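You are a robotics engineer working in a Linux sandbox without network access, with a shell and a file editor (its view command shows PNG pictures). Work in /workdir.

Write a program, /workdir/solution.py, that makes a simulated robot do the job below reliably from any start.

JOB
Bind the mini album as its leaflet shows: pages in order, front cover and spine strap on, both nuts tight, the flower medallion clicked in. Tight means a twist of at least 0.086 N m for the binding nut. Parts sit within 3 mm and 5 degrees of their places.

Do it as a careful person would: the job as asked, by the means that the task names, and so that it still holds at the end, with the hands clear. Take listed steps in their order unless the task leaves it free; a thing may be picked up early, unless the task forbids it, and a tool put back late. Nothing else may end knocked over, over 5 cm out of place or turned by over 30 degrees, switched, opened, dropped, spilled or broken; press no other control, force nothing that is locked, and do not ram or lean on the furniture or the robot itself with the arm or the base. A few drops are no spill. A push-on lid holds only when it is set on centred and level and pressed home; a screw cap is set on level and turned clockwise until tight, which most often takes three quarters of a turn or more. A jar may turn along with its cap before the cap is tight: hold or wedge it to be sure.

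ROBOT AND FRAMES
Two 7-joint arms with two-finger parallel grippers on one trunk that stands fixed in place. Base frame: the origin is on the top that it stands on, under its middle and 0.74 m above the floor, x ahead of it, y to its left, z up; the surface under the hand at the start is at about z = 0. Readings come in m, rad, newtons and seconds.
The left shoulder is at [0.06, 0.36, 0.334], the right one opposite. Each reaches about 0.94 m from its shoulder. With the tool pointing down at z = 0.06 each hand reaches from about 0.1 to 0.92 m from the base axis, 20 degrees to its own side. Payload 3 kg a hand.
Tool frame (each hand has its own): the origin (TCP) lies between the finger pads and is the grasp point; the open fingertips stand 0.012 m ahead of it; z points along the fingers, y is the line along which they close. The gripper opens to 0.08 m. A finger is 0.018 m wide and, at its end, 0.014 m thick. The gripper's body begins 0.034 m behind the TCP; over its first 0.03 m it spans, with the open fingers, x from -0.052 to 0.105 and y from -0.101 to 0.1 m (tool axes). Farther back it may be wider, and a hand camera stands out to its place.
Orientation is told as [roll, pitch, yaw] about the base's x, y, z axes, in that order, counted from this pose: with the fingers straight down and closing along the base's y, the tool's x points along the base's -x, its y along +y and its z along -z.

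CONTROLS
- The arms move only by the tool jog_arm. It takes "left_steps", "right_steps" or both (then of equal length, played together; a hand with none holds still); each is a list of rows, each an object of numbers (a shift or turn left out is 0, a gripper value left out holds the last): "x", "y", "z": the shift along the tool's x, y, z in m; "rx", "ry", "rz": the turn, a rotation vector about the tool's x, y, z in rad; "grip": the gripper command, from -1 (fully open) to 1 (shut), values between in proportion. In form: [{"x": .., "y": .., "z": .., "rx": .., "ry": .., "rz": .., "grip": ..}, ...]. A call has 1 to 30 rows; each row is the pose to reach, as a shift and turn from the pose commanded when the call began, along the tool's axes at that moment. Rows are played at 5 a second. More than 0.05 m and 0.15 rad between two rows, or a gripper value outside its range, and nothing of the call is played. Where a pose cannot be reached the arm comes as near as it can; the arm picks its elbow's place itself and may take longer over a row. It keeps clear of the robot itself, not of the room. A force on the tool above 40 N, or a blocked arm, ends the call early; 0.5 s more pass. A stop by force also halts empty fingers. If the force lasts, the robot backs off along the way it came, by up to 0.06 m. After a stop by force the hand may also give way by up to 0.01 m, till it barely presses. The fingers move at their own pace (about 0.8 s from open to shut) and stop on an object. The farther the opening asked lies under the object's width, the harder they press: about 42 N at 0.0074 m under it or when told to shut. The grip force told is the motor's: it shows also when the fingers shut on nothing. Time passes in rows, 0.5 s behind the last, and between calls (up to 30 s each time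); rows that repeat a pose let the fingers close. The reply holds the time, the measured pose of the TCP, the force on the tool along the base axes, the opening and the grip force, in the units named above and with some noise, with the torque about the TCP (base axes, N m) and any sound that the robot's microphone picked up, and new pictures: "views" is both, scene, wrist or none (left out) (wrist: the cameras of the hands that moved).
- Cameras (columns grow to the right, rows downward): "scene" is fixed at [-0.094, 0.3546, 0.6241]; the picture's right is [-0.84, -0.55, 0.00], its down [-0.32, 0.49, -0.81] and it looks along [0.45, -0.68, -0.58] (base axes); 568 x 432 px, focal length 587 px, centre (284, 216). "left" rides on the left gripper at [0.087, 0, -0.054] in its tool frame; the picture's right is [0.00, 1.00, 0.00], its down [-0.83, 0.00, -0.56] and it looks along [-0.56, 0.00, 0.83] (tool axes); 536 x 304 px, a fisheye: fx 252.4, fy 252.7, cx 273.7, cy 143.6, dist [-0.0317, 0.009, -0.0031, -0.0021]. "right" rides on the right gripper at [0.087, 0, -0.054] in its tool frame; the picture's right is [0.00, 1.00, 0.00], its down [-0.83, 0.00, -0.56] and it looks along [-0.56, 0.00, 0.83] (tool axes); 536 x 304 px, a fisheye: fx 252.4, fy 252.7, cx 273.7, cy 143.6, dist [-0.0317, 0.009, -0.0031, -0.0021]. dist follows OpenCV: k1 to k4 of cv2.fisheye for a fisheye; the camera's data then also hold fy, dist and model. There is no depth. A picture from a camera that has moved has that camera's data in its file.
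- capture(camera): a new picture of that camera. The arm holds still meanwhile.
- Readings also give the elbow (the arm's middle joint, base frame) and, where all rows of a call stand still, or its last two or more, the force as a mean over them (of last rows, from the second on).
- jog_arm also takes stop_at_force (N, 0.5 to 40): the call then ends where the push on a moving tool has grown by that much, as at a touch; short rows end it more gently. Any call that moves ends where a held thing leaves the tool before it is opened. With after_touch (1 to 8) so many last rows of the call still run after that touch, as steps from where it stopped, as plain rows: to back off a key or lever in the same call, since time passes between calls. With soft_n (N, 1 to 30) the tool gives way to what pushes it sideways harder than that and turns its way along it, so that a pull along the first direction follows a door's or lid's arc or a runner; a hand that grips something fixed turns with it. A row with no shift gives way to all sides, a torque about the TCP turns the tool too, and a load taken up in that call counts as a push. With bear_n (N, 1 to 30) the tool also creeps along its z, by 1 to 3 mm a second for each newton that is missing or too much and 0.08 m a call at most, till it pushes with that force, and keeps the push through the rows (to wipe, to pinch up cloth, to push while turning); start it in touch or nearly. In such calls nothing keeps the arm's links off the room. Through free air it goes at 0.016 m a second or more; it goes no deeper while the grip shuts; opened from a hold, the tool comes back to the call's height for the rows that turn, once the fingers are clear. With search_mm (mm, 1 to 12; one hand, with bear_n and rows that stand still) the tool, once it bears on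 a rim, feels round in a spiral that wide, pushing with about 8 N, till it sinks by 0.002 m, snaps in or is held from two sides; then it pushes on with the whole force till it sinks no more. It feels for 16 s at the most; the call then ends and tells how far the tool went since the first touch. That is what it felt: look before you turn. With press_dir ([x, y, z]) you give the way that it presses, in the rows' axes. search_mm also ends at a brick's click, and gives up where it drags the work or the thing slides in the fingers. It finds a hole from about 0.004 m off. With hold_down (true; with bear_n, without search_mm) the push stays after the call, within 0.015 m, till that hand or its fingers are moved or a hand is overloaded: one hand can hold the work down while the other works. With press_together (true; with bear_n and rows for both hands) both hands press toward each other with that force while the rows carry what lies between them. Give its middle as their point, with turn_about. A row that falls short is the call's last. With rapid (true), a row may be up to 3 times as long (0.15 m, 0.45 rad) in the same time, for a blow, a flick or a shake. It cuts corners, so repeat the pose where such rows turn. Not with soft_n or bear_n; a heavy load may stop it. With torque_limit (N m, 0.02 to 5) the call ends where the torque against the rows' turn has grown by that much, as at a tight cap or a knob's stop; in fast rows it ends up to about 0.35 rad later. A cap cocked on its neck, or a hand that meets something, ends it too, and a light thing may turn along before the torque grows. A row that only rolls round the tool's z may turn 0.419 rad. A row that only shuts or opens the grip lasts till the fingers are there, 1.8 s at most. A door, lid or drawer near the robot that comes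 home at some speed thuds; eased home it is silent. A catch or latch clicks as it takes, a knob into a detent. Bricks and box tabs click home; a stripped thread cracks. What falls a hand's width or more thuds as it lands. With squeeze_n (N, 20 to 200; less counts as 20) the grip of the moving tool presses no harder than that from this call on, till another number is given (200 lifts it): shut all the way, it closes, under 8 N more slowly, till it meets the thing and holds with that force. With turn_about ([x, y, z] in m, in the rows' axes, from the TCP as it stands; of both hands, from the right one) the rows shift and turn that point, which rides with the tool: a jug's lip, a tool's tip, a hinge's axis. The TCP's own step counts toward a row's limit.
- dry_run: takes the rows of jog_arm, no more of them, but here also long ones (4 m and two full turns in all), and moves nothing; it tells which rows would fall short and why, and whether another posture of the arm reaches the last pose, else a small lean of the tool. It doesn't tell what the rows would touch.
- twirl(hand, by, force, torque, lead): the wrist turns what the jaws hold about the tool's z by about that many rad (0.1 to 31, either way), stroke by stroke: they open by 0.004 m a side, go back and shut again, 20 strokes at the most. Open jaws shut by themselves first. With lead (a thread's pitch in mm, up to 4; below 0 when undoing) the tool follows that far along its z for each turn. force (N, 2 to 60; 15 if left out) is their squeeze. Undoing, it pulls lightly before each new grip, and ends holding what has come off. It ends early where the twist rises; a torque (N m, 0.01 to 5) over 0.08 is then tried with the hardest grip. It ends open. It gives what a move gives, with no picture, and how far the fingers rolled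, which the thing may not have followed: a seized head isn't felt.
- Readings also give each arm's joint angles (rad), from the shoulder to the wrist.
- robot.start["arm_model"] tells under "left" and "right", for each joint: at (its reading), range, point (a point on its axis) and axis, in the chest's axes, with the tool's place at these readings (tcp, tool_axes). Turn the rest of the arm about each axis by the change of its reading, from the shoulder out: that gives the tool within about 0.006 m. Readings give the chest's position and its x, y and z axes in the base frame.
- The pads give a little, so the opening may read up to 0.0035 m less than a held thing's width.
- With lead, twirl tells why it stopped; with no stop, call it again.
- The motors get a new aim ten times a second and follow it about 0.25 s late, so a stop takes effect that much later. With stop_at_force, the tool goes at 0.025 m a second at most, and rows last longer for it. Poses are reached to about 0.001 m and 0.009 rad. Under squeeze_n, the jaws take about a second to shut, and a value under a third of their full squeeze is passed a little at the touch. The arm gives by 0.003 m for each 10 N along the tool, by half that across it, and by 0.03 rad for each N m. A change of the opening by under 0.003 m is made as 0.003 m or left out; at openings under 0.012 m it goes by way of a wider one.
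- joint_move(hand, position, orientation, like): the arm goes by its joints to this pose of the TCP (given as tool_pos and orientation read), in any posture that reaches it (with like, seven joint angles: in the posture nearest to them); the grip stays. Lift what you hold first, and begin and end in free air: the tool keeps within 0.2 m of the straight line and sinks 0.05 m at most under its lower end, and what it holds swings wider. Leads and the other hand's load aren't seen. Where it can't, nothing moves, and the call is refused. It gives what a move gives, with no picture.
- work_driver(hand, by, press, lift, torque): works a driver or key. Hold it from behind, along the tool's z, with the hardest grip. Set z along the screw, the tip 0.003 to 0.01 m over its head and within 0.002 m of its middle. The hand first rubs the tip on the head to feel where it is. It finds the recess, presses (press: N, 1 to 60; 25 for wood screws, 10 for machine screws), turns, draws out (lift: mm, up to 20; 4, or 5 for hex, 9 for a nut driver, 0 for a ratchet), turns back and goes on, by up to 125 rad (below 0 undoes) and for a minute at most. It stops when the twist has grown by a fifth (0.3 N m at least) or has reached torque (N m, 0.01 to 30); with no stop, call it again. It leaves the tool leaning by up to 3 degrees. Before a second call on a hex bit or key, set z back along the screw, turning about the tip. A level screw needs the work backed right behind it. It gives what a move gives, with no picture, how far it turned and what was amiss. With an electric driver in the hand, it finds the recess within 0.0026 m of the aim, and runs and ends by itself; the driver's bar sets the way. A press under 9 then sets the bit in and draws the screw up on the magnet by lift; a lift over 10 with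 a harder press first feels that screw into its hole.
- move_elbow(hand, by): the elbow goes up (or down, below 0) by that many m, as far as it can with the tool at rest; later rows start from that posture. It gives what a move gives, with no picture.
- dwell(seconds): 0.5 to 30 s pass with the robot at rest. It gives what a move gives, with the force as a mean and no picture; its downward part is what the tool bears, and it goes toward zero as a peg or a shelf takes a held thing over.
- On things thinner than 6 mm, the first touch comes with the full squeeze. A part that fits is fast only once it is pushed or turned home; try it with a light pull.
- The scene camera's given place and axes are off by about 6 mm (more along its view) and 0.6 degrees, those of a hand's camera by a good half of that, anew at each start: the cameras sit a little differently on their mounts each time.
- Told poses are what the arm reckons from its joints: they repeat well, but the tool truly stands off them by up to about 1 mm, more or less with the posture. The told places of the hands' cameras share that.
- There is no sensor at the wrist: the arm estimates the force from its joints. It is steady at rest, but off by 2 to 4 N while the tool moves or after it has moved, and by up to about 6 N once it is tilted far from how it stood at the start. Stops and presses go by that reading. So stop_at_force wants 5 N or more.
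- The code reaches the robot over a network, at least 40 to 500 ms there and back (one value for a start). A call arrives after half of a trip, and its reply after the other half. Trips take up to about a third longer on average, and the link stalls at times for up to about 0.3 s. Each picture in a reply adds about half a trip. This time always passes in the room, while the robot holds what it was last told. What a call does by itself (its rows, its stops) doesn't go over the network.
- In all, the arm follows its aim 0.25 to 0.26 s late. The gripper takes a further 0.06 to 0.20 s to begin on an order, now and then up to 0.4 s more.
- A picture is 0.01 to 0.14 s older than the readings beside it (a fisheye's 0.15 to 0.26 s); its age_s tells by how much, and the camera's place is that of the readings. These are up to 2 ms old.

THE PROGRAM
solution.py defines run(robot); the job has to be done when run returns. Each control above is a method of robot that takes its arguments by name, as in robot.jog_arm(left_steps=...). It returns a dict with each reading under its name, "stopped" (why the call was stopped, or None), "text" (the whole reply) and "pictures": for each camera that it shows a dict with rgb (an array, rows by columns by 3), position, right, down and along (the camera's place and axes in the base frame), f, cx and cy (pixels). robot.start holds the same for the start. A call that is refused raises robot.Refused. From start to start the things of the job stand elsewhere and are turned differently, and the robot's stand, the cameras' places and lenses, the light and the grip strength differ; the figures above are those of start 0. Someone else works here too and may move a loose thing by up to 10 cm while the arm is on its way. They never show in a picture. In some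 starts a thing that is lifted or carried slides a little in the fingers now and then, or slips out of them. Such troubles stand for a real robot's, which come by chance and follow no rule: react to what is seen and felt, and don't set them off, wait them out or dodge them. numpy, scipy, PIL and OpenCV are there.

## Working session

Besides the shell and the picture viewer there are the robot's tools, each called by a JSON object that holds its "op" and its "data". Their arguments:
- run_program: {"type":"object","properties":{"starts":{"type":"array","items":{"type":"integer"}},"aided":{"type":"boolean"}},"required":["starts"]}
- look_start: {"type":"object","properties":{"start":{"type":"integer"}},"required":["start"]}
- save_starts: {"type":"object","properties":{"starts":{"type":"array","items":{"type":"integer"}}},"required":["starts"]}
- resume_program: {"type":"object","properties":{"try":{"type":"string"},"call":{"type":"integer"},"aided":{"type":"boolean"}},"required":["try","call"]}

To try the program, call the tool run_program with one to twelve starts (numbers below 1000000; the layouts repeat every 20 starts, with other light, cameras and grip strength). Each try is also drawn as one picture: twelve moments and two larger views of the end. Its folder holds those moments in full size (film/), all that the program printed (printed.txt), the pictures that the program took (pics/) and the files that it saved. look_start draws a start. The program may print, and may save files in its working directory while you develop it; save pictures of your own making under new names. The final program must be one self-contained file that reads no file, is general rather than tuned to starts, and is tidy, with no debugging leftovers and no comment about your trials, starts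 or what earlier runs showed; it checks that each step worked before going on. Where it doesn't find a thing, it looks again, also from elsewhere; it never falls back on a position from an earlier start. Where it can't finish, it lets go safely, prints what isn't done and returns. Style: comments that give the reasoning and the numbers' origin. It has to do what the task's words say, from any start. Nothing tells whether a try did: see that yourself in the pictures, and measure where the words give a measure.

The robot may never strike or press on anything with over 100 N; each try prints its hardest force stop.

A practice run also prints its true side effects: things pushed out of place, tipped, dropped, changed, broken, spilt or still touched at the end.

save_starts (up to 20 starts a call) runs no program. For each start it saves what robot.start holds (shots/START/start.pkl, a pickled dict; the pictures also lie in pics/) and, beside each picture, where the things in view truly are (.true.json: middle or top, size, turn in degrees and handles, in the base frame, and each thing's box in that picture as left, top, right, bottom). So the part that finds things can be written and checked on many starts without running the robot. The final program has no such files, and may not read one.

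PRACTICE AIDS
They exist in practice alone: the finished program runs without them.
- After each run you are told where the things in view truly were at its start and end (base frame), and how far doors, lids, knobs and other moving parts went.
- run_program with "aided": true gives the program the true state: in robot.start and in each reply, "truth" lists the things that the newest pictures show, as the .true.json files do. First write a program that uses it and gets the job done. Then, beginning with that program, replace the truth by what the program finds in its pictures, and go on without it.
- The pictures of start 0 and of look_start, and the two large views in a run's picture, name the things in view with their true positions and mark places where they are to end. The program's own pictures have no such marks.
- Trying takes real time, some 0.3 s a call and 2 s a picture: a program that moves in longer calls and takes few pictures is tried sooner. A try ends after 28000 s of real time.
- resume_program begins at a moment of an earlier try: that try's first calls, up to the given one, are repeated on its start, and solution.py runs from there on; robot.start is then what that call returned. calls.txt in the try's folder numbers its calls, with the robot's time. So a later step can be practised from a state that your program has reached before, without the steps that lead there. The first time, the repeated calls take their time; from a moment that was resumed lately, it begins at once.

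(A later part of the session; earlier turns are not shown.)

```bash
cd /workdir && cat s/h_run.py s/y_debug.py; cat res.py
```

```text
def run(robot):
    job = Job(robot)
    steps = [("finding the kit", job.survey, ()),
             *((card.name, job.stack, (card,)) for card in CARDS),
             (STRAP.name, job.put_in, (STRAP, job.thread)),
             ("first nut", job.put_in, (NUT, job.start_nut, job.screw)),
             ("second nut", job.put_in, (NUT, job.start_nut, job.screw)),
             (MEDALLION.name, job.put_in, (MEDALLION, job.start_medallion, job.click))]
    try:
        while steps:
            _, step, arguments = steps[0]
            step(*arguments)
            steps.pop(0)
        print("The album is bound.")
    except Trouble as trouble:
        print(f"Giving up, as {trouble}. Not done:", ", ".join(name for name, _, _ in steps))
    with suppress(Trouble):
        job.free_hands()
    for hand in job.hands:
        with suppress(Trouble):
            hand.park()

# ---- debugging only
import pickle, json, time, os
LOG=open('log.txt','w')
_print=print
def log(*a): _print(*a,file=LOG,flush=True)
def mm(x): return np.round(np.asarray(x)*1000,1).tolist()
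TRUTH={}; COUNT=[0]
def tnote(rep):
    seen={}
    for t in rep.get('truth') or []: seen.setdefault(t['name'],[]).append(t)
    TRUTH.update(seen)
def tshow(*names): return [(n[:12],t['centre'],t['yaw']+90,t['tilt']) for n in names for t in TRUTH.get(n,[])]
def _look(self):
    self.reading=self.robot.dwell(seconds=0.5); self.check_load()
    rep=self.robot.capture(camera=self.side); tnote(rep); COUNT[0]+=1
    pickle.dump(dict(pic=rep['pictures'][self.side],truth=rep.get('truth'),cmd=self.pose,side=self.side,meas=self.measured(),mount=self.mount,held=self.held,load=self.load and self.load.name),open('v%03d.pkl'%COUNT[0],'wb'))
    log('  v%03d'%COUNT[0],'t%.0f'%self.reading['time'],self.side,mm(self.measured()),'q3 %.2f'%self.read('joint angles')[2],'open',self.read('opening'),'F',self.read('contact_force'),'Mz',self.read('moment')[2],'g',self.read('finger_force'))
    return View(rep['pictures'][self.side],self.measured(),self.mount)
Hand.look=_look
def spy(cls,name,show):
    f=getattr(cls,name)
    def g(self,*a,**k):
        r=f(self,*a,**k); log(name,*show(self,r,*a)); return r
    setattr(cls,name,g)
spy(Hand,'calibrate',lambda s,r,a:(mm(s.mount),{p.name[:3]:len(v) for p,v in a.items()}))
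spy(Hand,'see_load',lambda s,r,*a:(s.load.name,'held',mm(pose_of(s.held)),'at',mm(pose_of(r)),'share %.2f'%SHARE[0],near(s.load,r)))
spy(Lookout,'see_album',lambda s,r,*a:(mm(pose_of(s.album)[[0,1,3]]),'share %.2f'%SHARE[0],near(BACK,s.album)))
SHARE=[0]
_bf=Shape.best_fit
def bf(self,*a):
    r=_bf(self,*a); SHARE[0]=r[1]; return r
Shape.best_fit=bf
def near(part,pose):
    ts=[t for n in TRUTH for t in TRUTH[n] if part.name.split()[-1] in n and (part.name.split()[-1]!='cover' or part.name in n) and 'board' not in n]
    if not ts or pose is None: return ''
    t=min(ts,key=lambda t:gap(t['centre'],pose[:2,3])); return 'T',mm(t['centre']),round(wrap(np.radians(t['yaw']+90))*1000),t['tilt'],mm(t['foot_top_z'])
spy(Job,'close_in',lambda s,r,p,l:(p.name,r is not None and (r[0].side,mm(pose_of(r[1])[3:5]),mm(pose_of(r[2])),near(p,r[2]))))
spy(Job,'slide',lambda s,r,g:(mm(pose_of(g)[[0,1,3]]),))
spy(Shape,'triangulate',lambda s,r,*a:(mm(pose_of(r[0])),r[1]))
spy(Lookout,'sight',lambda s,r,v,p,l:(p.name,r is not None and mm(pose_of(r))))
def print(*a): _print(*a); log('PRINT',*a)
PARTS={p.name:p for p in [BACK,STRAP,NUT,MEDALLION]+CARDS}
def checkpoint(J,name):
    r=J.robot.dwell(seconds=0.5)
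    L=lambda x: None if x is None else np.round(x,6).tolist()
    st=dict(time=r['time'],leads={p.name:[L(x) for x in l] for p,l in J.leads.items()},album=L(J.album),top=J.top.name,bound=J.bound,boards=L(J.boards),count=COUNT[0],
        hands=[dict(mount=L(h.mount),row=L(h.row),pose=L(h.pose),held=L(h.held),origin=L(h.origin),load=h.load and h.load.name,vp=L(J.viewpoints[h])) for h in J.hands],model={k:J.model[k] for k in J.model})
    json.dump(st,open('cp_%s.json'%name,'w')); log('CHECKPOINT',name,r['time'])
def restore(robot,st):
    for k,v in st['model'].items(): robot.start.setdefault(k,v)
    robot.start.update(st['model'])
    J=Job(robot); J.model=st['model']; A=lambda x: None if x is None else np.array(x)
    J.leads.update({PARTS[n]:[A(x) for x in l] for n,l in st['leads'].items()}); J.album=A(st['album']); J.top=PARTS[st['top']]; J.bound=st['bound']; J.boards=A(st['boards']); COUNT[0]=st['count']
    for h,s in zip(J.hands,st['hands']):
        h.mount,h.row,h.pose,h.held,h.load=A(s['mount']),A(s['row']),A(s['pose']),A(s['held']),PARTS.get(s['load']); J.viewpoints[h]=A(s['vp']); h.origin=A(s['origin'])
    return J
_init=Job.__init__
def init(J,robot):
    tnote(robot.start); _init(J,robot); J.model=json.loads(json.dumps({k:robot.start[k] for k in ('arm_model','chest position')},default=lambda x:x.tolist()))
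Job.__init__=init
def _sv(s,r):
    for p,l in s.leads.items(): log(p.name,[mm(pose_of(x)[:4]) for x in l])
    checkpoint(s,'survey'); return ()
spy(Lookout,'survey',_sv)
spy(Job,'put_in',lambda s,r,p,*a:(checkpoint(s,p.name.split()[p in (STRAP,NUT,MEDALLION)]+(str(s.bound) if p is NUT else '')),))
_drive=Arm.drive
HARD=['']
def drive(self,control,goal,**o):
    r=_drive(self,control,goal,**o)
    extra=[l for l in self.reading['text'].split('\n') if not l.startswith(('left','right','chest','time','stop')) and l!=HARD[0]]
    for l in extra:
        if l.startswith('hardest'): HARD[0]=l
    if not r or extra: log('  JOG',r,(self.reading['stopped'] or '')[11:70],mm(goal),mm(self.measured()),self.read('contact_force'),extra)
    if 'like' in o: log('  SWING',self.side,mm(goal),'q3',self.read('joint angles')[2])
    return r
Arm.drive=drive
def scene(robot,*names):
    tnote(robot.capture(camera='scene')); return [(t['centre'],t['yaw']) for n in names for t in TRUTH.get(n,[])]

def nutinfo():
    a=TRUTH['album back cover'][0]; return a['yaw'],[((t['yaw']-a['yaw'])%360,t['centre'][2]) for t in TRUTH.get('binding nut',[]) if gap(t['centre'],a['centre'])<.05]
spy(Job,'see_swing',lambda s,r,v:('%.2f'%r,)+(('T %.2f'%wrap(np.radians(nutinfo()[0]+90)-pose_of(s.album)[3]),nutinfo()[1]) if TRUTH else ()))
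spy(Job,'turn_nut',lambda s,r,t:(t,r))
_clear=Arm.clear
def clear(self,poses):
    r=_clear(self,poses)
    if not r: log('  NOTCLEAR',self.side,mm(poses[0]),mm(poses[-1]))
    return r
Arm.clear=clear
spy(Job,'drag',lambda s,r,h,p,o:(p.name,mm(pose_of(o)),mm(pose_of(s.leads[p][0]))))
"""res.py RUN CHECKPOINT zscript : builds solution.py with the state embedded; prints the call to resume at"""
import sys,glob,json,subprocess,re
d=sorted(glob.glob('/workdir/runs/%s*'%sys.argv[1]))[0]
st=json.load(open(f'{d}/cp_{sys.argv[2]}.json'))
subprocess.run(['./mk.sh',sys.argv[3]])
open('/workdir/solution.py','a').write('\nSTATE=%r\n'%st)
L=[l for l in open(d+'/calls.txt') if 'dwell' in l]
def t(l): return float(l.split()[1])
print(d.split('/')[-1],st['time'],min(L,key=lambda l:abs(t(l)-st['time'])))
```

{"op": "run_program", "data": {"starts": [19], "aided": true}}

```text
start 19: the program ran to its end; ended at 1439 s after 1044 calls; force stops 1, the hardest at 40 N; side effects: none; picture: runs/040_start19/film.png
truly, at the start (base frame, m): album back cover middle [0.159, -0.081, 0.012], turned -80.0 degrees; album page middle [0.313, -0.33, 0.017], turned -94.0 degrees; album page middle [0.339, 0.021, 0.017], turned -94.0 degrees; album page middle [0.32, -0.242, 0.017], turned -94.0 degrees; album page middle [0.333, -0.066, 0.017], turned -94.0 degrees; album front cover middle [0.326, -0.154, 0.018], turned -94.0 degrees; spine strap middle [0.17, 0.124, 0.021], turned -110.0 degrees; binding nut middle [0.123, -0.171, 0.014], turned 86.0 degrees; binding nut middle [0.119, -0.221, 0.014], turned 86.0 degrees; flower medallion middle [0.153, 0.077, 0.02], turned -110.0 degrees; album leaflet middle [0.515, -0.095, 0.133], turned -89.0 degrees; brush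 glue middle [0.345, 0.22, 0.068], turned -90.0 degrees; page board middle [0.326, -0.154, 0.008], turned -94.0 degrees; inked core middle [0.28, 0.22, 0.02], turned -90.0 degrees; navy card back middle [0.352, 0.29, 0.019], turned -90.0 degrees; right layer board middle [0.275, 0.255, 0.022], turned -90.0 degrees
truly, at the end (base frame, m): album back cover middle [0.149, -0.076, 0.012], turned -99.0 degrees; album page middle [0.149, -0.076, 0.004], turned -98.0 degrees; album page middle [0.149, -0.076, 0.007], turned -98.0 degrees; album page middle [0.148, -0.076, 0.009], turned -98.0 degrees; album page middle [0.149, -0.076, 0.012], turned -98.0 degrees; album front cover middle [0.149, -0.076, 0.014], turned -98.0 degrees; spine strap middle [0.151, -0.055, 0.02], turned -98.0 degrees; binding nut middle [0.184, -0.06, 0.023], turned 54.0 degrees; binding nut middle [0.12, -0.051, 0.023], turned 76.0 degrees; flower medallion middle [0.148, -0.084, 0.02], turned -149.0 degrees; charm leaflet middle [0.534, 0.46, 0.133], turned -90.0 degrees; brush glue middle [0.345, 0.22, 0.068], turned -90.0 degrees
A step did not work out: the spine strap lies beside its place
A step did not work out: the right hand stopped on its way (stopped (right hand): the arm was blocked; the commanded pose is now the measured one)
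A step did not work out: the right hand stopped on its way (stopped in row 2 (right hand): the arm was blocked (forearm on something outside); the commanded pose is now the measured one)
A step did not work out: the right hand stopped on its way (stopped in row 2 (right hand): the arm was blocked (forearm on something outside); the commanded pose is now the measured one)
A step did not work out: the right hand stopped on its way (stopped in row 2 (right hand): the arm was blocked (forearm on something outside); the commanded pose is now the measured one)
A step did not work out: the right hand stopped on its way (stopped in row 2 (right hand): the arm was blocked (forearm on something outside); the commanded pose is now the measured one)
A step did not work out: the right hand stopped on its way (stopped in row 2 (right hand): the arm was blocked (forearm on something outside); the commanded pose is now the measured one)
A step did not work out: the right hand stopped on its way (stopped in row 2 (right hand): the arm was blocked (forearm on something outside); the commanded pose is now the measured one)
A step did not work out: the fingers lost the nut
The album is bound.
```

```bash
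cd /workdir && ls runs/040_start19 | head -5 && grep -n -E "SWING|JOG|PRINT|CHECKPOINT|NOTCLEAR|slide" runs/040_start19/log.txt | cut -c1-330
```

```text
calls.txt
cp_front.json
cp_green.json
cp_medallion.json
cp_nut1.json
1:  SWING left [400.0, 359.9, 500.0, 0.0, 0.0, 0.0] q3 -0.003
2:  SWING right [400.0, -360.1, 500.0, 0.0, 0.0, 0.0] q3 0.0
3:  SWING left [300.0, 60.0, 320.0, 0.0, 500.0, 0.0] q3 0.026
12:  SWING left [400.0, 359.9, 500.0, 0.0, 0.0, 0.0] q3 0.002
13:  SWING right [330.0, -268.8, 320.0, 0.0, 500.0, 0.0] q3 0.007
27:CHECKPOINT survey 111.1
29:  SWING right [400.0, -360.1, 500.0, 0.0, 0.0, 0.0] q3 -0.002
30:  SWING left [308.0, -328.6, 186.0, -71.4, -0.5, 11.4] q3 0.023
48:CHECKPOINT red 168.3
67:CHECKPOINT green 216.6
86:CHECKPOINT yellow 265.2
105:CHECKPOINT purple 313.0
117:  JOG False row 7 (left hand): the force on the tool changed by as much [153.8, -82.6, 29.3, 172.3, -7.1, 0.7] [154.4, -82.9, 33.0, 171.0, -7.0, 2.0] [0.1, -1.2, -0.1] []
127:CHECKPOINT front 368.9
129:  SWING left [400.0, 359.9, 500.0, 0.0, 0.0, 0.0] q3 -0.002
130:  SWING right [169.5, 124.1, 191.2, -348.4, -0.0, 0.0] q3 0.187
148:  SWING right [400.0, -360.1, 500.0, 0.0, 0.0, 0.0] q3 -0.002
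149:  SWING left [154.5, -60.6, 190.5, 167.0, 0.0, 0.0] q3 0.061
156:PRINT A step did not work out: the spine strap lies beside its place
162:CHECKPOINT strap 445.7
187:  SWING left [400.0, 359.9, 500.0, 0.0, 0.0, 0.0] q3 -0.002
188:  SWING right [178.7, -77.5, 185.0, 168.1, 0.0, 0.0] q3 0.037
258:  JOG False ght hand): the arm was blocked; the commanded pose is now t [400.0, -360.1, 500.0, 0.0, 0.0, 0.0] [313.8, -99.3, 262.3, -452.0, -14.0, -5.0] [-1.0, 1.8, -0.7] ['the right forearm leant on something, up to 26 N']
259:  SWING right [400.0, -360.1, 500.0, 0.0, 0.0, 0.0] q3 -0.374
260:PRINT A step did not work out: the right hand stopped on its way (stopped (right hand): the arm was blocked; the commanded pose is now the measured one)
261:  JOG False row 2 (right hand): the arm was blocked (forearm on somethi [313.8, -99.3, 382.3, -452.0, -14.0, -5.0] [312.8, -98.9, 264.7, -447.0, -17.0, -10.0] [0.5, 1.9, -0.1] ['the right forearm leant on something, up to 39 N', 'hardest press of base, trunk or arm so far: 36 N']
262:  JOG False row 2 (right hand): the arm was blocked (forearm on somethi [312.8, -98.9, 384.7, -447.0, -17.0, -10.0] [311.3, -98.7, 267.0, -442.0, -19.0, -19.0] [0.2, 2.9, 0.3] ['the right forearm leant on something, up to 38 N']
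263:PRINT A step did not work out: the right hand stopped on its way (stopped in row 2 (right hand): the arm was blocked (forearm on something outside); the commanded pose is now the measured one)
264:  JOG False row 2 (right hand): the arm was blocked (forearm on somethi [311.3, -98.7, 387.0, -442.0, -19.0, -19.0] [309.5, -98.1, 269.4, -437.0, -21.0, -26.0] [-2.2, 2.1, 0.0] ['the right forearm leant on something, up to 40 N', 'hardest press of base, trunk or arm so far: 40 N']
265:  JOG False row 2 (right hand): the arm was blocked (forearm on somethi [309.5, -98.1, 389.4, -437.0, -21.0, -26.0] [309.0, -97.9, 289.6, -435.0, -23.0, -26.0] [-2.1, 0.9, -0.6] ['the right forearm leant on something, up to 29 N']
266:PRINT A step did not work out: the right hand stopped on its way (stopped in row 2 (right hand): the arm was blocked (forearm on something outside); the commanded pose is now the measured one)
267:  JOG False row 2 (right hand): the arm was blocked (forearm on somethi [309.0, -97.9, 409.6, -435.0, -23.0, -26.0] [308.3, -97.1, 294.6, -430.0, -25.0, -35.0] [-1.0, 3.7, -0.2] ['the right forearm leant on something, up to 38 N']
268:  JOG False row 2 (right hand): the arm was blocked (forearm on somethi [308.3, -97.1, 414.6, -430.0, -25.0, -35.0] [306.9, -96.5, 298.9, -424.0, -24.0, -42.0] [-0.1, 2.8, -0.4] ['the right forearm leant on something, up to 39 N']
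269:PRINT A step did not work out: the right hand stopped on its way (stopped in row 2 (right hand): the arm was blocked (forearm on something outside); the commanded pose is now the measured one)
270:  JOG False row 2 (right hand): the arm was blocked (forearm on somethi [306.9, -96.5, 418.9, -424.0, -24.0, -42.0] [306.0, -96.0, 303.0, -421.0, -26.0, -51.0] [-1.1, 2.1, 0.8] ['the right forearm leant on something, up to 39 N']
271:  JOG False row 2 (right hand): the arm was blocked (forearm on somethi [306.0, -96.0, 423.0, -421.0, -26.0, -51.0] [304.3, -95.0, 310.4, -415.0, -28.0, -58.0] [-0.9, 3.4, 0.8] ['the right forearm leant on something, up to 44 N', 'hardest press of base, trunk or arm so far: 43 N']
272:PRINT A step did not work out: the right hand stopped on its way (stopped in row 2 (right hand): the arm was blocked (forearm on something outside); the commanded pose is now the measured one)
273:  JOG False row 3 (right hand): the arm was blocked (forearm on somethi [304.3, -95.0, 430.4, -415.0, -28.0, -58.0] [304.0, -94.7, 342.7, -412.0, -30.0, -57.0] [-0.3, 2.6, -0.6] ['the right forearm leant on something, up to 17 N']
274:  JOG False row 2 (right hand): the arm was blocked (forearm on somethi [304.0, -94.7, 462.7, -412.0, -30.0, -57.0] [303.0, -93.3, 353.3, -409.0, -31.0, -65.0] [-1.1, 2.9, 2.4] ['the right forearm leant on something, up to 43 N']
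275:PRINT A step did not work out: the right hand stopped on its way (stopped in row 2 (right hand): the arm was blocked (forearm on something outside); the commanded pose is now the measured one)
276:  JOG False row 2 (right hand): the arm was blocked (forearm on somethi [303.0, -93.3, 473.3, -409.0, -31.0, -65.0] [302.2, -92.4, 364.3, -405.0, -31.0, -70.0] [-1.2, 1.5, -1.3] ['the right forearm leant on something, up to 44 N']
277:  JOG False row 2 (right hand): the arm was blocked (forearm on somethi [302.2, -92.4, 484.3, -405.0, -31.0, -70.0] [301.7, -91.1, 380.8, -400.0, -33.0, -77.0] [-1.0, 3.3, 0.0] ['the right forearm leant on something, up to 44 N']
278:PRINT A step did not work out: the right hand stopped on its way (stopped in row 2 (right hand): the arm was blocked (forearm on something outside); the commanded pose is now the measured one)
279:  JOG False row 2 (right hand): the arm was blocked (forearm on somethi [301.7, -91.1, 500.0, -400.0, -33.0, -77.0] [300.6, -89.0, 397.8, -396.0, -33.0, -77.0] [-0.5, 1.0, -0.7] ['the right forearm leant on something, up to 46 N', 'hardest press of base, trunk or arm so far: 46 N']
280:  SWING right [400.0, -360.1, 500.0, 0.0, 0.0, 0.0] q3 -0.003
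281:  SWING left [220.0, -120.0, 310.0, -2700.0, 200.0, 0.0] q3 0.091
327:CHECKPOINT nut1 815.5
372:  JOG False row 9 (left hand): the force on the tool passed its limit a [119.5, -50.2, 27.9, -3744.7, -2.0, 6.0] [120.2, -50.4, 33.3, -2754.0, 2.0, 2.0] [-0.2, -1.2, 1.8] []
373:PRINT A step did not work out: the fingers lost the nut
451:slide [149.2, -74.7, -131.9]
461:slide [149.2, -74.7, -131.9]
471:slide [149.2, -74.7, -131.9]
481:slide [149.2, -74.7, -131.9]
491:slide [149.2, -74.7, -131.9]
513:CHECKPOINT nut2 1364.2
528:  JOG False row 5 (left hand): the force on the tool changed by as much [147.1, -82.8, 31.3, -4609.6, -254.0, 2.0] [147.1, -83.2, 32.6, 1670.0, -253.0, -2.0] [0.7, -1.9, 1.4] []
537:  JOG False row 19 (left hand): the force on the tool changed by as muc [147.1, -84.2, 24.0, -158.8, 4.0, 4.0] [147.5, -84.7, 38.4, -155.0, 0.0, 4.0] [1.2, -1.3, 1.9] ['heard: snap']
538:CHECKPOINT medallion 1434.2
540:PRINT The album is bound.
541:  SWING left [400.0, 359.9, 500.0, 0.0, 0.0, 0.0] q3 -0.003
```

View /workdir/runs/040_start19/film.png

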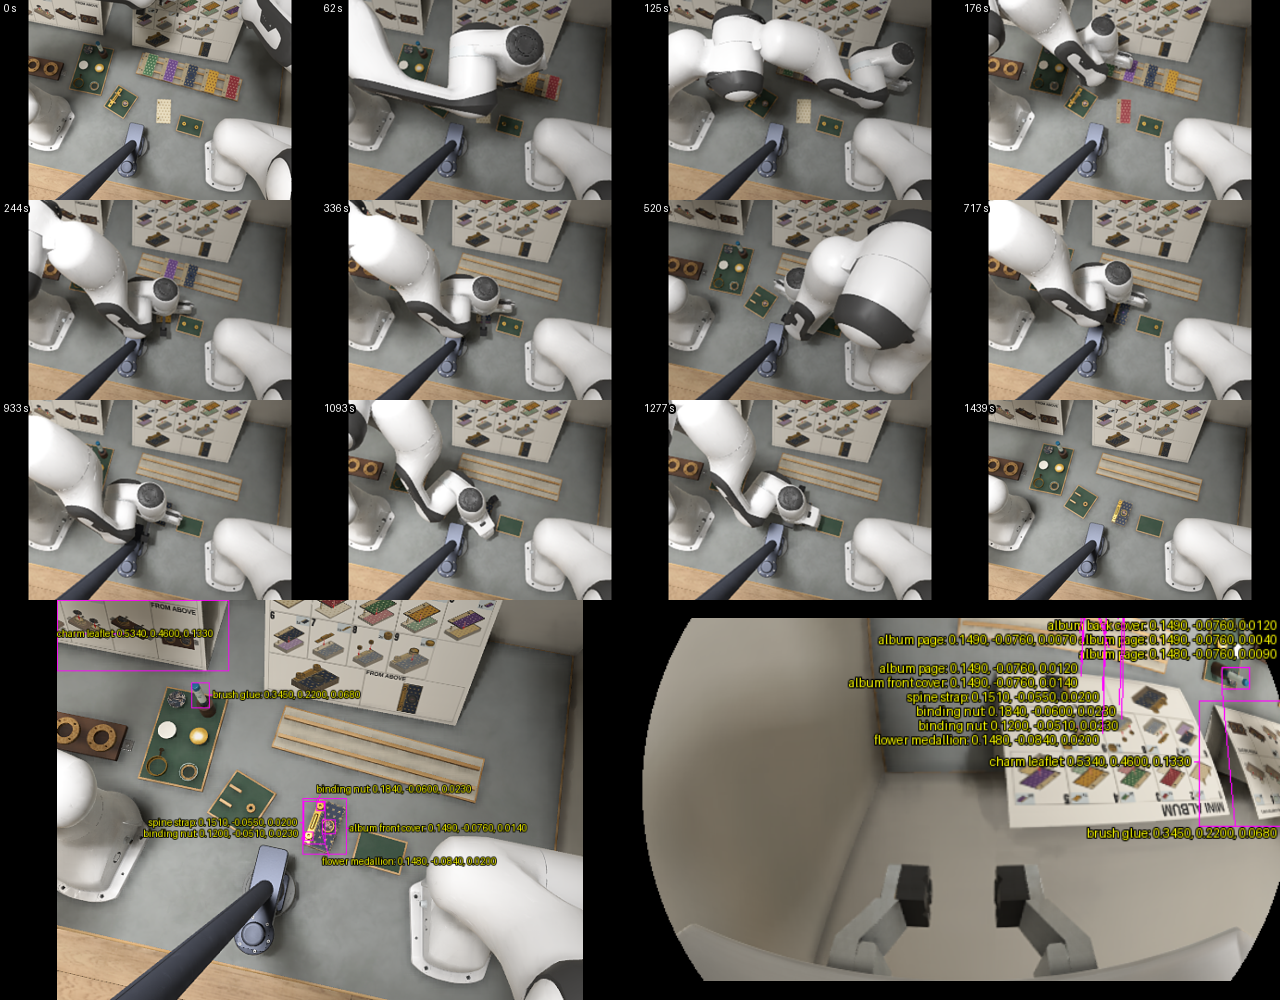

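```bash
cd /workdir && sed -n 128,262p runs/040_start19/log.txt | cut -c1-260 | grep -v -E "^see_swing|^sight" | awk 'NR<62 || NR>85'
```

```text
put_in None
  SWING left [400.0, 359.9, 500.0, 0.0, 0.0, 0.0] q3 -0.002
  SWING right [169.5, 124.1, 191.2, -348.4, -0.0, 0.0] q3 0.187
  v048 t380 right [169.8, 124.3, 70.9, -351.0, -3.0, 2.0] q3 0.14 open 0.022 F [-1.9, 2.4, 0.5] Mz -0.08 g 0.1
  v049 t383 right [186.5, 171.0, 71.1, -352.0, -3.0, 2.0] q3 0.14 open 0.022 F [-1.4, 1.5, 0.3] Mz -0.07 g 0.0
triangulate [169.2, 124.2, 17.8, 2791.8, 1.1, -0.0] 0.95
close_in spine strap ('right', [3141.6, 0.0], [169.2, 124.2, 17.8, 2791.9, 0.0, 0.0], ('T', [170.0, 124.0, 21.0], -349, 0, [16.0, 25.0]))
  v050 t394 right [168.8, 125.0, 30.6, -342.0, 7.0, 3.0] q3 0.12 open 0.0073 F [-0.6, 2.3, -0.5] Mz -0.1 g 24.9
see_load spine strap held [0.9, 0.3, -13.3, 0.0, -7.0, -3.0] at [169.7, 125.0, 17.3, -342.0, -0.0, 0.0] share 1.00 ('T', [170.0, 125.0, 21.0], -349, 0, [16.0, 25.0])
  v051 t400 right [163.4, 11.5, 64.9, 166.0, -3.0, 0.0] q3 0.24 open 0.0073 F [-2.3, 2.4, -0.7] Mz -0.03 g 25.1
see_album [158.1, -80.9, 169.9] share 0.88 ('T', [159.0, -81.0, 12.0], 175, 0, [0.0, 24.0])
see_load spine strap held [0.9, 0.3, -13.2, 0.0, -7.0, -3.0] at [164.3, 12.0, 51.7, 166.0, -10.0, -3.0] share 0.89 ('T', [165.0, 12.0, 55.0], 157, 1, [50.0, 60.0])
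  v052 t404 right [154.0, -60.1, 55.2, 166.0, 5.0, 2.0] q3 0.21 open 0.0073 F [0.2, 0.7, 0.1] Mz -0.04 g 25.6
see_load spine strap held [0.9, 0.3, -13.1, 0.0, -7.0, -3.0] at [154.8, -59.6, 42.1, 166.0, -2.0, -1.0] share 0.83 ('T', [155.0, -60.0, 45.0], 157, 0, [40.0, 50.0])
  v053 t410 right [154.2, -61.0, 34.1, 167.0, 10.0, 2.0] q3 0.05 open 0.0073 F [-2.1, 3.0, 0.8] Mz 0.04 g 25.3
see_load spine strap held [0.9, 0.3, -13.1, 0.0, -8.4, -3.0] at [154.9, -60.6, 20.9, 167.0, 1.6, -1.0] share 0.89 ('T', [155.0, -61.0, 24.0], 175, 0, [20.0, 29.0])
  v054 t419 right [153.8, -61.0, 30.5, 167.0, 10.0, 2.0] q3 0.03 open 0.0073 F [-1.2, 2.5, -1.4] Mz 0.02 g 24.9
see_load spine strap held [0.9, 0.3, -13.1, 0.1, -49.4, -3.0] at [154.5, -60.6, 17.3, 167.0, -39.4, -1.0] share 0.89 ('T', [155.0, -61.0, 20.0], 175, 0, [16.0, 25.0])
  SWING right [400.0, -360.1, 500.0, 0.0, 0.0, 0.0] q3 -0.002
  SWING left [154.5, -60.6, 190.5, 167.0, 0.0, 0.0] q3 0.061
  v055 t433 left [154.8, -60.1, 70.5, 166.0, 0.0, -3.0] q3 0.06 open 0.0211 F [-0.7, -2.4, -0.3] Mz 0.05 g 0.1
  v056 t437 left [146.0, -11.5, 70.4, 166.0, 0.0, -3.0] q3 0.07 open 0.0211 F [0.4, -3.2, -0.9] Mz -0.02 g 0.1
triangulate [169.0, -58.3, 17.6, 156.0, 38.3, -0.0] 0.6
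close_in spine strap ('left', [0.0, 0.0], [167.7, -58.7, 17.4, 160.0, 0.0, -0.0], ('T', [155.0, -61.0, 20.0], 175, 0, [16.0, 25.0]))
PRINT A step did not work out: the spine strap lies beside its place
  v057 t440 left [177.7, -81.1, 65.2, 0.0, 0.0, 0.0] q3 0.08 open 0.0211 F [-0.4, -1.7, 0.8] Mz 0.0 g 0.2
see_album [158.5, -80.6, 166.6] share 0.78 ('T', [159.0, -81.0, 12.0], 175, 0, [0.0, 24.0])
  v058 t444 left [168.0, -58.4, 70.5, 159.0, 0.0, -2.0] q3 0.06 open 0.0211 F [0.3, -2.6, 0.3] Mz 0.05 g 0.1
close_in spine strap ('left', [0.0, 0.0], [153.9, -60.7, 17.4, 155.8, 0.0, 0.0], ('T', [155.0, -61.0, 20.0], 175, 0, [16.0, 25.0]))
CHECKPOINT strap 445.7
put_in None
  v059 t451 left [118.0, -220.7, 65.1, -1569.0, -250.0, 0.0] q3 0.30 open 0.0302 F [0.9, -3.1, 0.9] Mz 0.12 g 0.0
  v060 t456 left [122.9, -170.0, 65.5, -785.0, -251.0, 0.0] q3 -0.15 open 0.0302 F [0.1, -3.1, 0.7] Mz 0.16 g 0.1
  v061 t459 left [158.4, -134.5, 65.1, -785.0, -251.0, 0.0] q3 -0.20 open 0.0302 F [-0.3, -1.8, 1.3] Mz 0.06 g 0.1
triangulate [122.9, -170.4, 19.1, 0.0, -0.0, -0.0] 0.8461538461538461
close_in binding nut ('left', [-785.4, -250.0], [122.9, -170.4, 19.1, 0.0, -0.0, -0.0], ('T', [123.0, -171.0, 14.0], 3072, 0, [8.0, 20.0]))
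  v062 t469 left [122.8, -171.2, 24.6, -784.0, -249.0, -2.0] q3 -0.20 open 0.0151 F [-0.2, -1.2, 0.2] Mz 0.1 g 20.1
see_load binding nut held [-1.6, 0.4, -4.9, 0.5, 249.0, 2.1] at [122.8, -170.7, 19.4, -784.0, -0.0, -0.0] share 1.00 ('T', [123.0, -171.0, 14.0], 3089, 0, [8.0, 20.0])
  v063 t475 left [170.8, -96.0, 65.0, -883.0, -2.0, 0.0] q3 0.21 open 0.0151 F [0.1, -1.8, -0.6] Mz 0.06 g 20.6
see_album [159.0, -80.8, 168.1] share 0.75 ('T', [159.0, -81.0, 12.0], 175, 0, [0.0, 24.0])
see_load binding nut held [-1.7, 0.4, -5.1, 0.5, 249.0, 2.1] at [170.0, -94.5, 59.9, -882.5, 247.0, 2.1] share 1.00 ('T', [169.0, -94.0, 55.0], 2967, 14, [46.0, 63.0])
  v064 t479 left [186.8, -55.0, 57.3, -879.0, -246.0, -3.0] q3 -0.41 open 0.0151 F [1.2, -2.6, 0.4] Mz 0.04 g 20.2
see_load binding nut held [-1.7, 0.4, -5.1, 0.5, 249.0, 2.1] at [186.8, -54.5, 51.9, -879.2, 3.0, -1.0] share 1.00 ('T', [186.0, -55.0, 47.0], 2985, 0, [41.0, 52.0])
  v065 t485 left [187.5, -55.1, 39.3, -880.0, -246.0, -2.0] q3 -0.45 open 0.0151 F [0.1, -2.6, 2.3] Mz 0.15 g 20.3
see_load binding nut held [-1.7, 0.4, -5.1, 0.5, 249.0, 2.1] at [187.5, -54.6, 33.9, -880.0, 3.0, -0.0] share 1.00 ('T', [187.0, -55.0, 28.0], 2985, 0, [22.0, 34.0])
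  v066 t492 left [187.8, -55.0, 77.3, -96.0, 2.0, -3.0] q3 -0.01 open 0.0302 F [-0.8, -2.3, -0.1] Mz 0.1 g 0.1
  v067 t495 left [192.1, -4.4, 77.6, -96.0, 2.0, -3.0] q3 -0.02 open 0.0302 F [-0.4, -2.5, -1.5] Mz -0.07 g 0.1
triangulate [186.9, -54.4, 34.0, -880.0, -0.0, 0.0] 0.9230769230769231
close_in binding nut ('left', [785.4, 0.0], [186.9, -54.4, 34.0, -880.0, -0.0, 0.0], ('T', [187.0, -55.0, 28.0], 2985, 0, [23.0, 34.0]))
  SWING left [400.0, 359.9, 500.0, 0.0, 0.0, 0.0] q3 -0.002
  SWING right [178.7, -77.5, 185.0, 168.1, 0.0, 0.0] q3 0.037
  v068 t506 right [178.4, -77.8, 64.8, 167.0, 0.0, 0.0] q3 0.06 open 0.0224 F [-1.6, 2.3, 0.2] Mz -0.07 g 0.1
see_album [158.6, -81.1, 160.4] share 0.75 ('T', [159.0, -81.0, 12.0], 157, 0, [0.0, 24.0])
  v069 t516 right [187.1, -54.6, 31.8, -331.0, 0.0, 5.0] q3 -0.01 open 0.0151 F [-0.8, 2.6, 10.8] Mz -0.12 g 30.3
  v070 t521 right [187.2, -54.2, 33.6, -321.0, -2.0, 0.0] q3 -0.02 open 0.015 F [-0.3, 2.2, 18.0] Mz -0.07 g 30.8
  v071 t526 right [187.0, -54.2, 31.9, -354.0, -5.0, 2.0] q3 -0.04 open 0.0151 F [-1.1, 1.3, 10.9] Mz -0.04 g 31.1
  v072 t532 right [187.0, -54.6, 33.5, -361.0, -2.0, 5.0] q3 -0.03 open 0.015 F [-1.4, 1.6, 18.5] Mz -0.14 g 31.0
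  v073 t537 right [186.9, -54.5, 32.1, -361.0, -2.0, 2.0] q3 -0.03 open 0.0151 F [-2.6, 0.6, 11.8] Mz -0.06 g 30.6
  v074 t542 right [187.2, -54.7, 33.3, -342.0, -2.0, 2.0] q3 -0.04 open 0.015 F [-1.2, -1.5, 16.3] Mz 0.04 g 30.4
  v075 t547 right [187.3, -54.7, 33.2, -353.0, 0.0, 0.0] q3 -0.02 open 0.015 F [-2.6, -2.5, 15.6] Mz -0.01 g 31.1
  v076 t552 right [187.1, -54.8, 33.1, -374.0, 2.0, 2.0] q3 -0.02 open 0.015 F [-0.7, -0.1, 16.1] Mz 0.01 g 31.6
  v101 t677 right [187.3, -55.0, 31.8, -581.0, 2.0, -2.0] q3 -0.09 open 0.015 F [-1.9, 0.5, 14.1] Mz -0.04 g 30.6
turn_nut 0 5.2521131220325445
  JOG False ght hand): the arm was blocked; the commanded pose is now t [400.0, -360.1, 500.0, 0.0, 0.0, 0.0] [313.8, -99.3, 262.3, -452.0, -14.0, -5.0] [-1.0, 1.8, -0.7] ['the right forearm leant on something, up to 26 N']
  SWING right [400.0, -360.1, 500.0, 0.0, 0.0, 0.0] q3 -0.374
PRINT A step did not work out: the right hand stopped on its way (stopped (right hand): the arm was blocked; the commanded pose is now the measured one)
  JOG False row 2 (right hand): the arm was blocked (forearm on somethi [313.8, -99.3, 382.3, -452.0, -14.0, -5.0] [312.8, -98.9, 264.7, -447.0, -17.0, -10.0] [0.5, 1.9, -0.1] ['the right forearm leant on something, up to 39 N', 'hardest press of base, trunk o
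  JOG False row 2 (right hand): the arm was blocked (forearm on somethi [312.8, -98.9, 384.7, -447.0, -17.0, -10.0] [311.3, -98.7, 267.0, -442.0, -19.0, -19.0] [0.2, 2.9, 0.3] ['the right forearm leant on something, up to 38 N']
```

```bash
cd /workdir && sed -n 280,330p runs/040_start19/log.txt | cut -c1-200; echo ......; sed -n 362,515p runs/040_start19/log.txt | cut -c1-200 | grep -v "^  v"
```

```text
  SWING right [400.0, -360.1, 500.0, 0.0, 0.0, 0.0] q3 -0.003
  SWING left [220.0, -120.0, 310.0, -2700.0, 200.0, 0.0] q3 0.091
  v102 t710 left [220.0, -119.2, 190.0, -2698.0, 204.0, -2.0] q3 0.10 open 0.08 F [-0.2, -1.3, 0.3] Mz 0.14 g 0.2
see_album [150.8, -72.2, -96.4] share 0.94 ('T', [152.0, -72.0, 12.0], -87, 0, [0.0, 24.0])
  v103 t718 left [186.9, -53.9, 78.0, -94.0, -3.0, 4.0] q3 0.03 open 0.0298 F [0.8, -3.0, -0.3] Mz 0.0 g 0.1
sight binding nut [181.4, -53.5, 34.0, -880.0, 0.0, -0.0]
  v104 t721 left [191.7, -4.5, 77.7, -94.0, -3.0, 4.0] q3 0.02 open 0.0298 F [0.6, -1.9, 0.6] Mz -0.01 g 0.1
sight binding nut [181.4, -51.3, 34.0, -880.0, 0.0, -0.0]
triangulate [184.8, -53.9, 29.7, -880.0, -0.0, -0.0] 1.0
close_in binding nut ('left', [785.4, 0.0], [184.8, -53.9, 29.7, -880.0, -0.0, 0.0], ('T', [185.0, -54.0, 24.0], 244, 0, [18.0, 30.0]))
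  v105 t729 left [130.8, -70.2, 65.0, 3047.0, 2.0, 0.0] q3 0.53 open 0.0298 F [1.4, -1.7, 0.3] Mz 0.25 g 0.0
see_album [151.2, -73.0, -96.4] share 0.78 ('T', [152.0, -72.0, 12.0], -87, 0, [0.0, 24.0])
  v106 t739 left [185.5, -56.3, 32.2, 2543.0, -5.0, 2.0] q3 0.49 open 0.015 F [-1.6, 0.8, 12.3] Mz -0.07 g 31.3
see_swing 0.09 T -0.03 [(320.0, 0.024)]
  v107 t744 left [185.5, -56.2, 32.6, 2634.0, 2.0, 2.0] q3 0.47 open 0.015 F [-0.2, -0.2, 14.0] Mz 0.01 g 31.2
see_swing -0.05 T -0.01 [(263.0, 0.023)]
  v108 t749 left [185.6, -56.2, 31.9, 2691.0, -2.0, 2.0] q3 0.46 open 0.015 F [0.7, -1.2, 12.1] Mz 0.09 g 30.9
see_swing 0.01 T -0.03 [(234.0, 0.024)]
  v109 t754 left [185.0, -56.0, 31.6, 2754.0, 0.0, 2.0] q3 0.44 open 0.015 F [0.0, 1.5, 13.8] Mz -0.01 g 31.2
see_swing 0.36 T -0.04 [(209.0, 0.024)]
  v110 t760 left [185.0, -56.1, 32.2, 3107.0, 2.0, 4.0] q3 0.38 open 0.015 F [-1.7, 3.4, 16.6] Mz -0.09 g 30.7
see_swing -0.05 T -0.04 [(174.0, 0.023)]
  v111 t765 left [185.1, -56.4, 31.4, 2691.0, -5.0, 0.0] q3 0.47 open 0.015 F [-1.0, 1.2, 10.3] Mz -0.06 g 30.7
see_swing 0.28 T -0.08 [(154.0, 0.023)]
  v112 t770 left [185.4, -56.0, 30.6, 3021.0, -5.0, 2.0] q3 0.41 open 0.015 F [-1.0, -0.9, 9.4] Mz 0.1 g 31.0
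see_swing -0.34 T -0.34 [(154.0, 0.023)]
  v113 t773 left [185.2, -55.8, 31.0, -2927.0, -5.0, 2.0] q3 0.35 open 0.015 F [0.4, -1.6, -0.7] Mz 0.0 g 31.2
see_swing 0.01 T -0.01 [(154.0, 0.024)]
  v114 t778 left [184.6, -56.1, 29.9, 2754.0, 2.0, 2.0] q3 0.45 open 0.015 F [0.3, -0.3, 6.6] Mz 0.17 g 30.9
see_swing 0.37 T -0.08 [(153.0, 0.023)]
  v115 t784 left [184.9, -56.0, 30.3, 3113.0, 2.0, 3.0] q3 0.38 open 0.015 F [-0.4, 0.3, 9.0] Mz 0.1 g 30.7
see_swing -0.23 T -0.24 [(152.0, 0.023)]
  v116 t787 left [184.9, -55.7, 30.4, -2945.0, -3.0, 0.0] q3 0.36 open 0.015 F [1.3, -1.9, 1.0] Mz -0.08 g 30.9
see_swing -0.01 T -0.03 [(153.0, 0.023)]
  v117 t792 left [184.8, -55.4, 29.9, 2728.0, -2.0, 4.0] q3 0.47 open 0.015 F [1.1, -0.4, 7.1] Mz -0.1 g 31.3
see_swing 0.34 T -0.11 [(152.0, 0.023)]
  v118 t797 left [184.9, -55.8, 30.2, 3080.0, 2.0, -2.0] q3 0.40 open 0.015 F [0.1, -1.8, 8.6] Mz -0.05 g 30.7
see_swing -0.25 T -0.25 [(152.0, 0.023)]
  v119 t800 left [184.8, -55.9, 30.2, -2958.0, -5.0, -2.0] q3 0.37 open 0.015 F [0.2, -1.9, 1.3] Mz 0.0 g 30.8
see_swing 0.00 T -0.01 [(152.0, 0.023)]
turn_nut 5.337569429942584 7.7
  v120 t812 left [184.9, -55.2, 72.6, -98.0, 4.0, 0.0] q3 0.02 open 0.0299 F [1.3, -0.5, 1.2] Mz -0.04 g 0.0
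sight binding nut [184.6, -55.4, 29.3, -96.4, -0.0, -0.0]
  v121 t814 left [189.9, -5.2, 72.8, -98.0, 4.0, 0.0] q3 0.01 open 0.0299 F [0.4, -1.8, 0.2] Mz 0.15 g 0.1
sight binding nut [184.7, -55.4, 29.3, -96.4, -0.0, -0.0]
triangulate [184.6, -55.4, 29.4, -96.4, -0.0, -0.0] 0.9230769230769231
close_in binding nut ('left', [0.0, 0.0], [184.6, -55.4, 29.4, -96.4, -0.0, -0.0], ('T', [185.0, -56.0, 23.0], 2548, 0, [18.0, 29.0]))
CHECKPOINT nut1 815.5
put_in None
  v122 t820 left [122.1, -169.9, 65.6, -789.0, -250.0, 1.0] q3 -0.12 open 0.0299 F [-0.2, -1.1, 1.2] Mz 0.15 g 0.0
sight binding nut False
......
see_swing -0.03 T -0.01 [(151.0, 0.023), (79.0, 0.028)]
see_swing -0.02 T -0.03 [(152.0, 0.023), (21.0, 0.028)]
see_swing -0.03 T -0.03 [(152.0, 0.023), (322.0, 0.028)]
see_swing -0.01 T -0.03 [(152.0, 0.023), (263.0, 0.028)]
see_swing -0.01 T -0.03 [(152.0, 0.023), (203.0, 0.027)]
  JOG False row 9 (left hand): the force on the tool passed its limit a [119.5, -50.2, 27.9, -3744.7, -2.0, 6.0] [120.2, -50.4, 33.3, -2754.0, 2.0, 2.0] [-0.2, -1.2, 1.8] []
PRINT A step did not work out: the fingers lost the nut
see_album [149.2, -74.7, -131.9] share 0.72 ('T', [149.0, -76.0, 12.0], -140, 0, [0.0, 24.0])
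sight binding nut [119.7, -49.9, 33.6, -1402.3, -0.0, 0.0]
sight binding nut [119.6, -50.2, 33.6, -1402.3, 0.0, 0.0]
triangulate [120.1, -49.9, 33.1, -1402.3, -0.0, 0.0] 1.0
close_in binding nut ('left', [1309.0, 0.0], [120.1, -49.9, 33.1, -1402.3, -0.0, 0.0], ('T', [121.0, -50.0, 27.0], -2950, 0, [22.0, 33.0]))
see_album [148.7, -75.5, -131.0] share 0.84 ('T', [149.0, -76.0, 12.0], -140, 0, [0.0, 24.0])
see_swing -0.01 T -0.01 [(152.0, 0.023), (140.0, 0.027)]
see_swing -0.01 T -0.01 [(151.0, 0.023), (80.0, 0.027)]
see_swing 0.00 T -0.03 [(152.0, 0.023), (21.0, 0.027)]
see_swing -0.04 T -0.04 [(152.0, 0.023), (321.0, 0.027)]
see_swing -0.02 T -0.04 [(152.0, 0.023), (259.0, 0.027)]
see_swing -0.05 T -0.04 [(152.0, 0.023), (200.0, 0.027)]
see_swing -0.06 T -0.06 [(152.0, 0.023), (140.0, 0.026)]
see_swing -0.10 T -0.11 [(152.0, 0.023), (82.0, 0.026)]
see_swing -0.10 T -0.11 [(152.0, 0.023), (19.0, 0.026)]
see_swing -0.08 T -0.11 [(152.0, 0.023), (319.0, 0.026)]
see_swing -0.10 T -0.11 [(152.0, 0.023), (260.0, 0.026)]
see_swing -0.12 T -0.13 [(152.0, 0.023), (200.0, 0.026)]
see_swing -0.12 T -0.13 [(152.0, 0.023), (139.0, 0.026)]
see_swing -0.12 T -0.11 [(152.0, 0.023), (78.0, 0.026)]
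see_swing -0.09 T -0.11 [(152.0, 0.023), (18.0, 0.025)]
see_swing -0.11 T -0.11 [(152.0, 0.023), (319.0, 0.025)]
see_swing -0.11 T -0.13 [(152.0, 0.023), (259.0, 0.025)]
see_swing -0.13 T -0.13 [(152.0, 0.023), (199.0, 0.025)]
see_swing -0.11 T -0.13 [(152.0, 0.023), (138.0, 0.025)]
see_swing -0.12 T -0.13 [(152.0, 0.023), (79.0, 0.025)]
see_swing -0.10 T -0.13 [(152.0, 0.023), (19.0, 0.025)]
see_swing -0.10 T -0.13 [(152.0, 0.023), (319.0, 0.025)]
see_swing -0.14 T -0.11 [(152.0, 0.023), (259.0, 0.024)]
see_swing -0.10 T -0.13 [(153.0, 0.023), (198.0, 0.024)]
see_swing -0.12 T -0.11 [(152.0, 0.023), (139.0, 0.024)]
see_swing -0.11 T -0.11 [(152.0, 0.023), (78.0, 0.024)]
see_swing -0.09 T -0.11 [(152.0, 0.023), (18.0, 0.024)]
see_swing -0.09 T -0.11 [(152.0, 0.023), (320.0, 0.024)]
see_swing -0.11 T -0.11 [(152.0, 0.023), (259.0, 0.024)]
see_swing -0.11 T -0.11 [(152.0, 0.023), (199.0, 0.023)]
see_swing -0.33 T -0.36 [(152.0, 0.023), (180.0, 0.023)]
turn_nut 0 4.933803235848754
see_album [138.6, -82.8, -483.1] share 0.50 ('T', [139.0, -84.0, 12.0], -489, 0, [0.0, 24.0])
see_album [148.9, -74.1, -117.5] share 0.53 ('T', [149.0, -75.0, 12.0], -122, 0, [0.0, 24.0])
slide [149.2, -74.7, -131.9]
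see_album [148.3, -75.0, -117.8] share 0.75 ('T', [149.0, -75.0, 12.0], -122, 0, [0.0, 24.0])
see_swing -0.75 T -0.72 [(152.0, 0.023), (180.0, 0.023)]
turn_nut 4.933803235848754 5.092958178940649
see_album [125.8, -87.9, -831.9] share 0.72 ('T', [126.0, -88.0, 12.0], -838, 0, [0.0, 24.0])
see_album [149.6, -74.0, -133.1] share 0.53 ('T', [150.0, -75.0, 12.0], -140, 0, [0.0, 24.0])
slide [149.2, -74.7, -131.9]
see_album [149.0, -74.7, -132.9] share 0.78 ('T', [150.0, -75.0, 12.0], -140, 0, [0.0, 24.0])
see_swing -0.72 T -0.72 [(152.0, 0.023), (179.0, 0.023)]
turn_nut 5.092958178940649 5.2521131220325445
see_album [125.5, -88.0, -855.5] share 0.72 ('T', [125.0, -89.0, 12.0], -855, 0, [0.0, 24.0])
see_album [149.4, -73.9, -130.1] share 0.62 ('T', [150.0, -75.0, 12.0], -140, 0, [0.0, 24.0])
slide [149.2, -74.7, -131.9]
see_album [149.2, -74.9, -129.8] share 0.84 ('T', [150.0, -75.0, 12.0], -140, 0, [0.0, 24.0])
see_swing -0.72 T -0.73 [(152.0, 0.023), (179.0, 0.023)]
turn_nut 5.2521131220325445 5.41126806512444
see_album [125.7, -87.1, -852.4] share 0.56 ('T', [126.0, -88.0, 12.0], -855, 0, [0.0, 24.0])
see_album [149.2, -73.5, -123.7] share 0.62 ('T', [150.0, -74.0, 12.0], -122, 0, [0.0, 24.0])
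slide [149.2, -74.7, -131.9]
see_album [149.0, -74.3, -123.5] share 0.78 ('T', [150.0, -74.0, 12.0], -122, 0, [0.0, 24.0])
see_swing -0.71 T -0.71 [(152.0, 0.023), (178.0, 0.023)]
turn_nut 5.41126806512444 5.570423008216335
see_album [125.9, -87.5, -842.8] share 0.59 ('T', [126.0, -88.0, 12.0], -838, 0, [0.0, 24.0])
see_album [149.1, -74.3, -128.6] share 0.53 ('T', [149.0, -75.0, 12.0], -140, 0, [0.0, 24.0])
slide [149.2, -74.7, -131.9]
see_album [148.6, -75.1, -127.4] share 0.78 ('T', [149.0, -75.0, 12.0], -140, 0, [0.0, 24.0])
see_swing -0.45 T -0.43 [(152.0, 0.023), (178.0, 0.023)]
see_swing -0.01 T 0.01 [(152.0, 0.023), (177.0, 0.023)]
see_swing -0.44 T -0.41 [(152.0, 0.023), (176.0, 0.023)]
see_swing 0.02 T 0.02 [(152.0, 0.024), (176.0, 0.024)]
see_swing -0.36 T -0.36 [(152.0, 0.023), (175.0, 0.023)]
see_swing -0.03 T -0.03 [(152.0, 0.023), (175.0, 0.023)]
turn_nut 5.570423008216335 7.7
sight binding nut [120.0, -50.4, 29.3, -157.4, -0.0, 0.0]
sight binding nut [119.6, -50.5, 29.3, -157.4, -0.0, 0.0]
triangulate [119.8, -50.4, 29.3, -157.4, -0.0, 0.0] 0.9230769230769231
close_in binding nut ('left', [261.8, 0.0], [119.8, -50.4, 29.3, -157.4, -0.0, 0.0], ('T', [121.0, -51.0, 23.0], 2897, 0, [18.0, 29.0]))
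CHECKPOINT nut2 1364.2
put_in None
```

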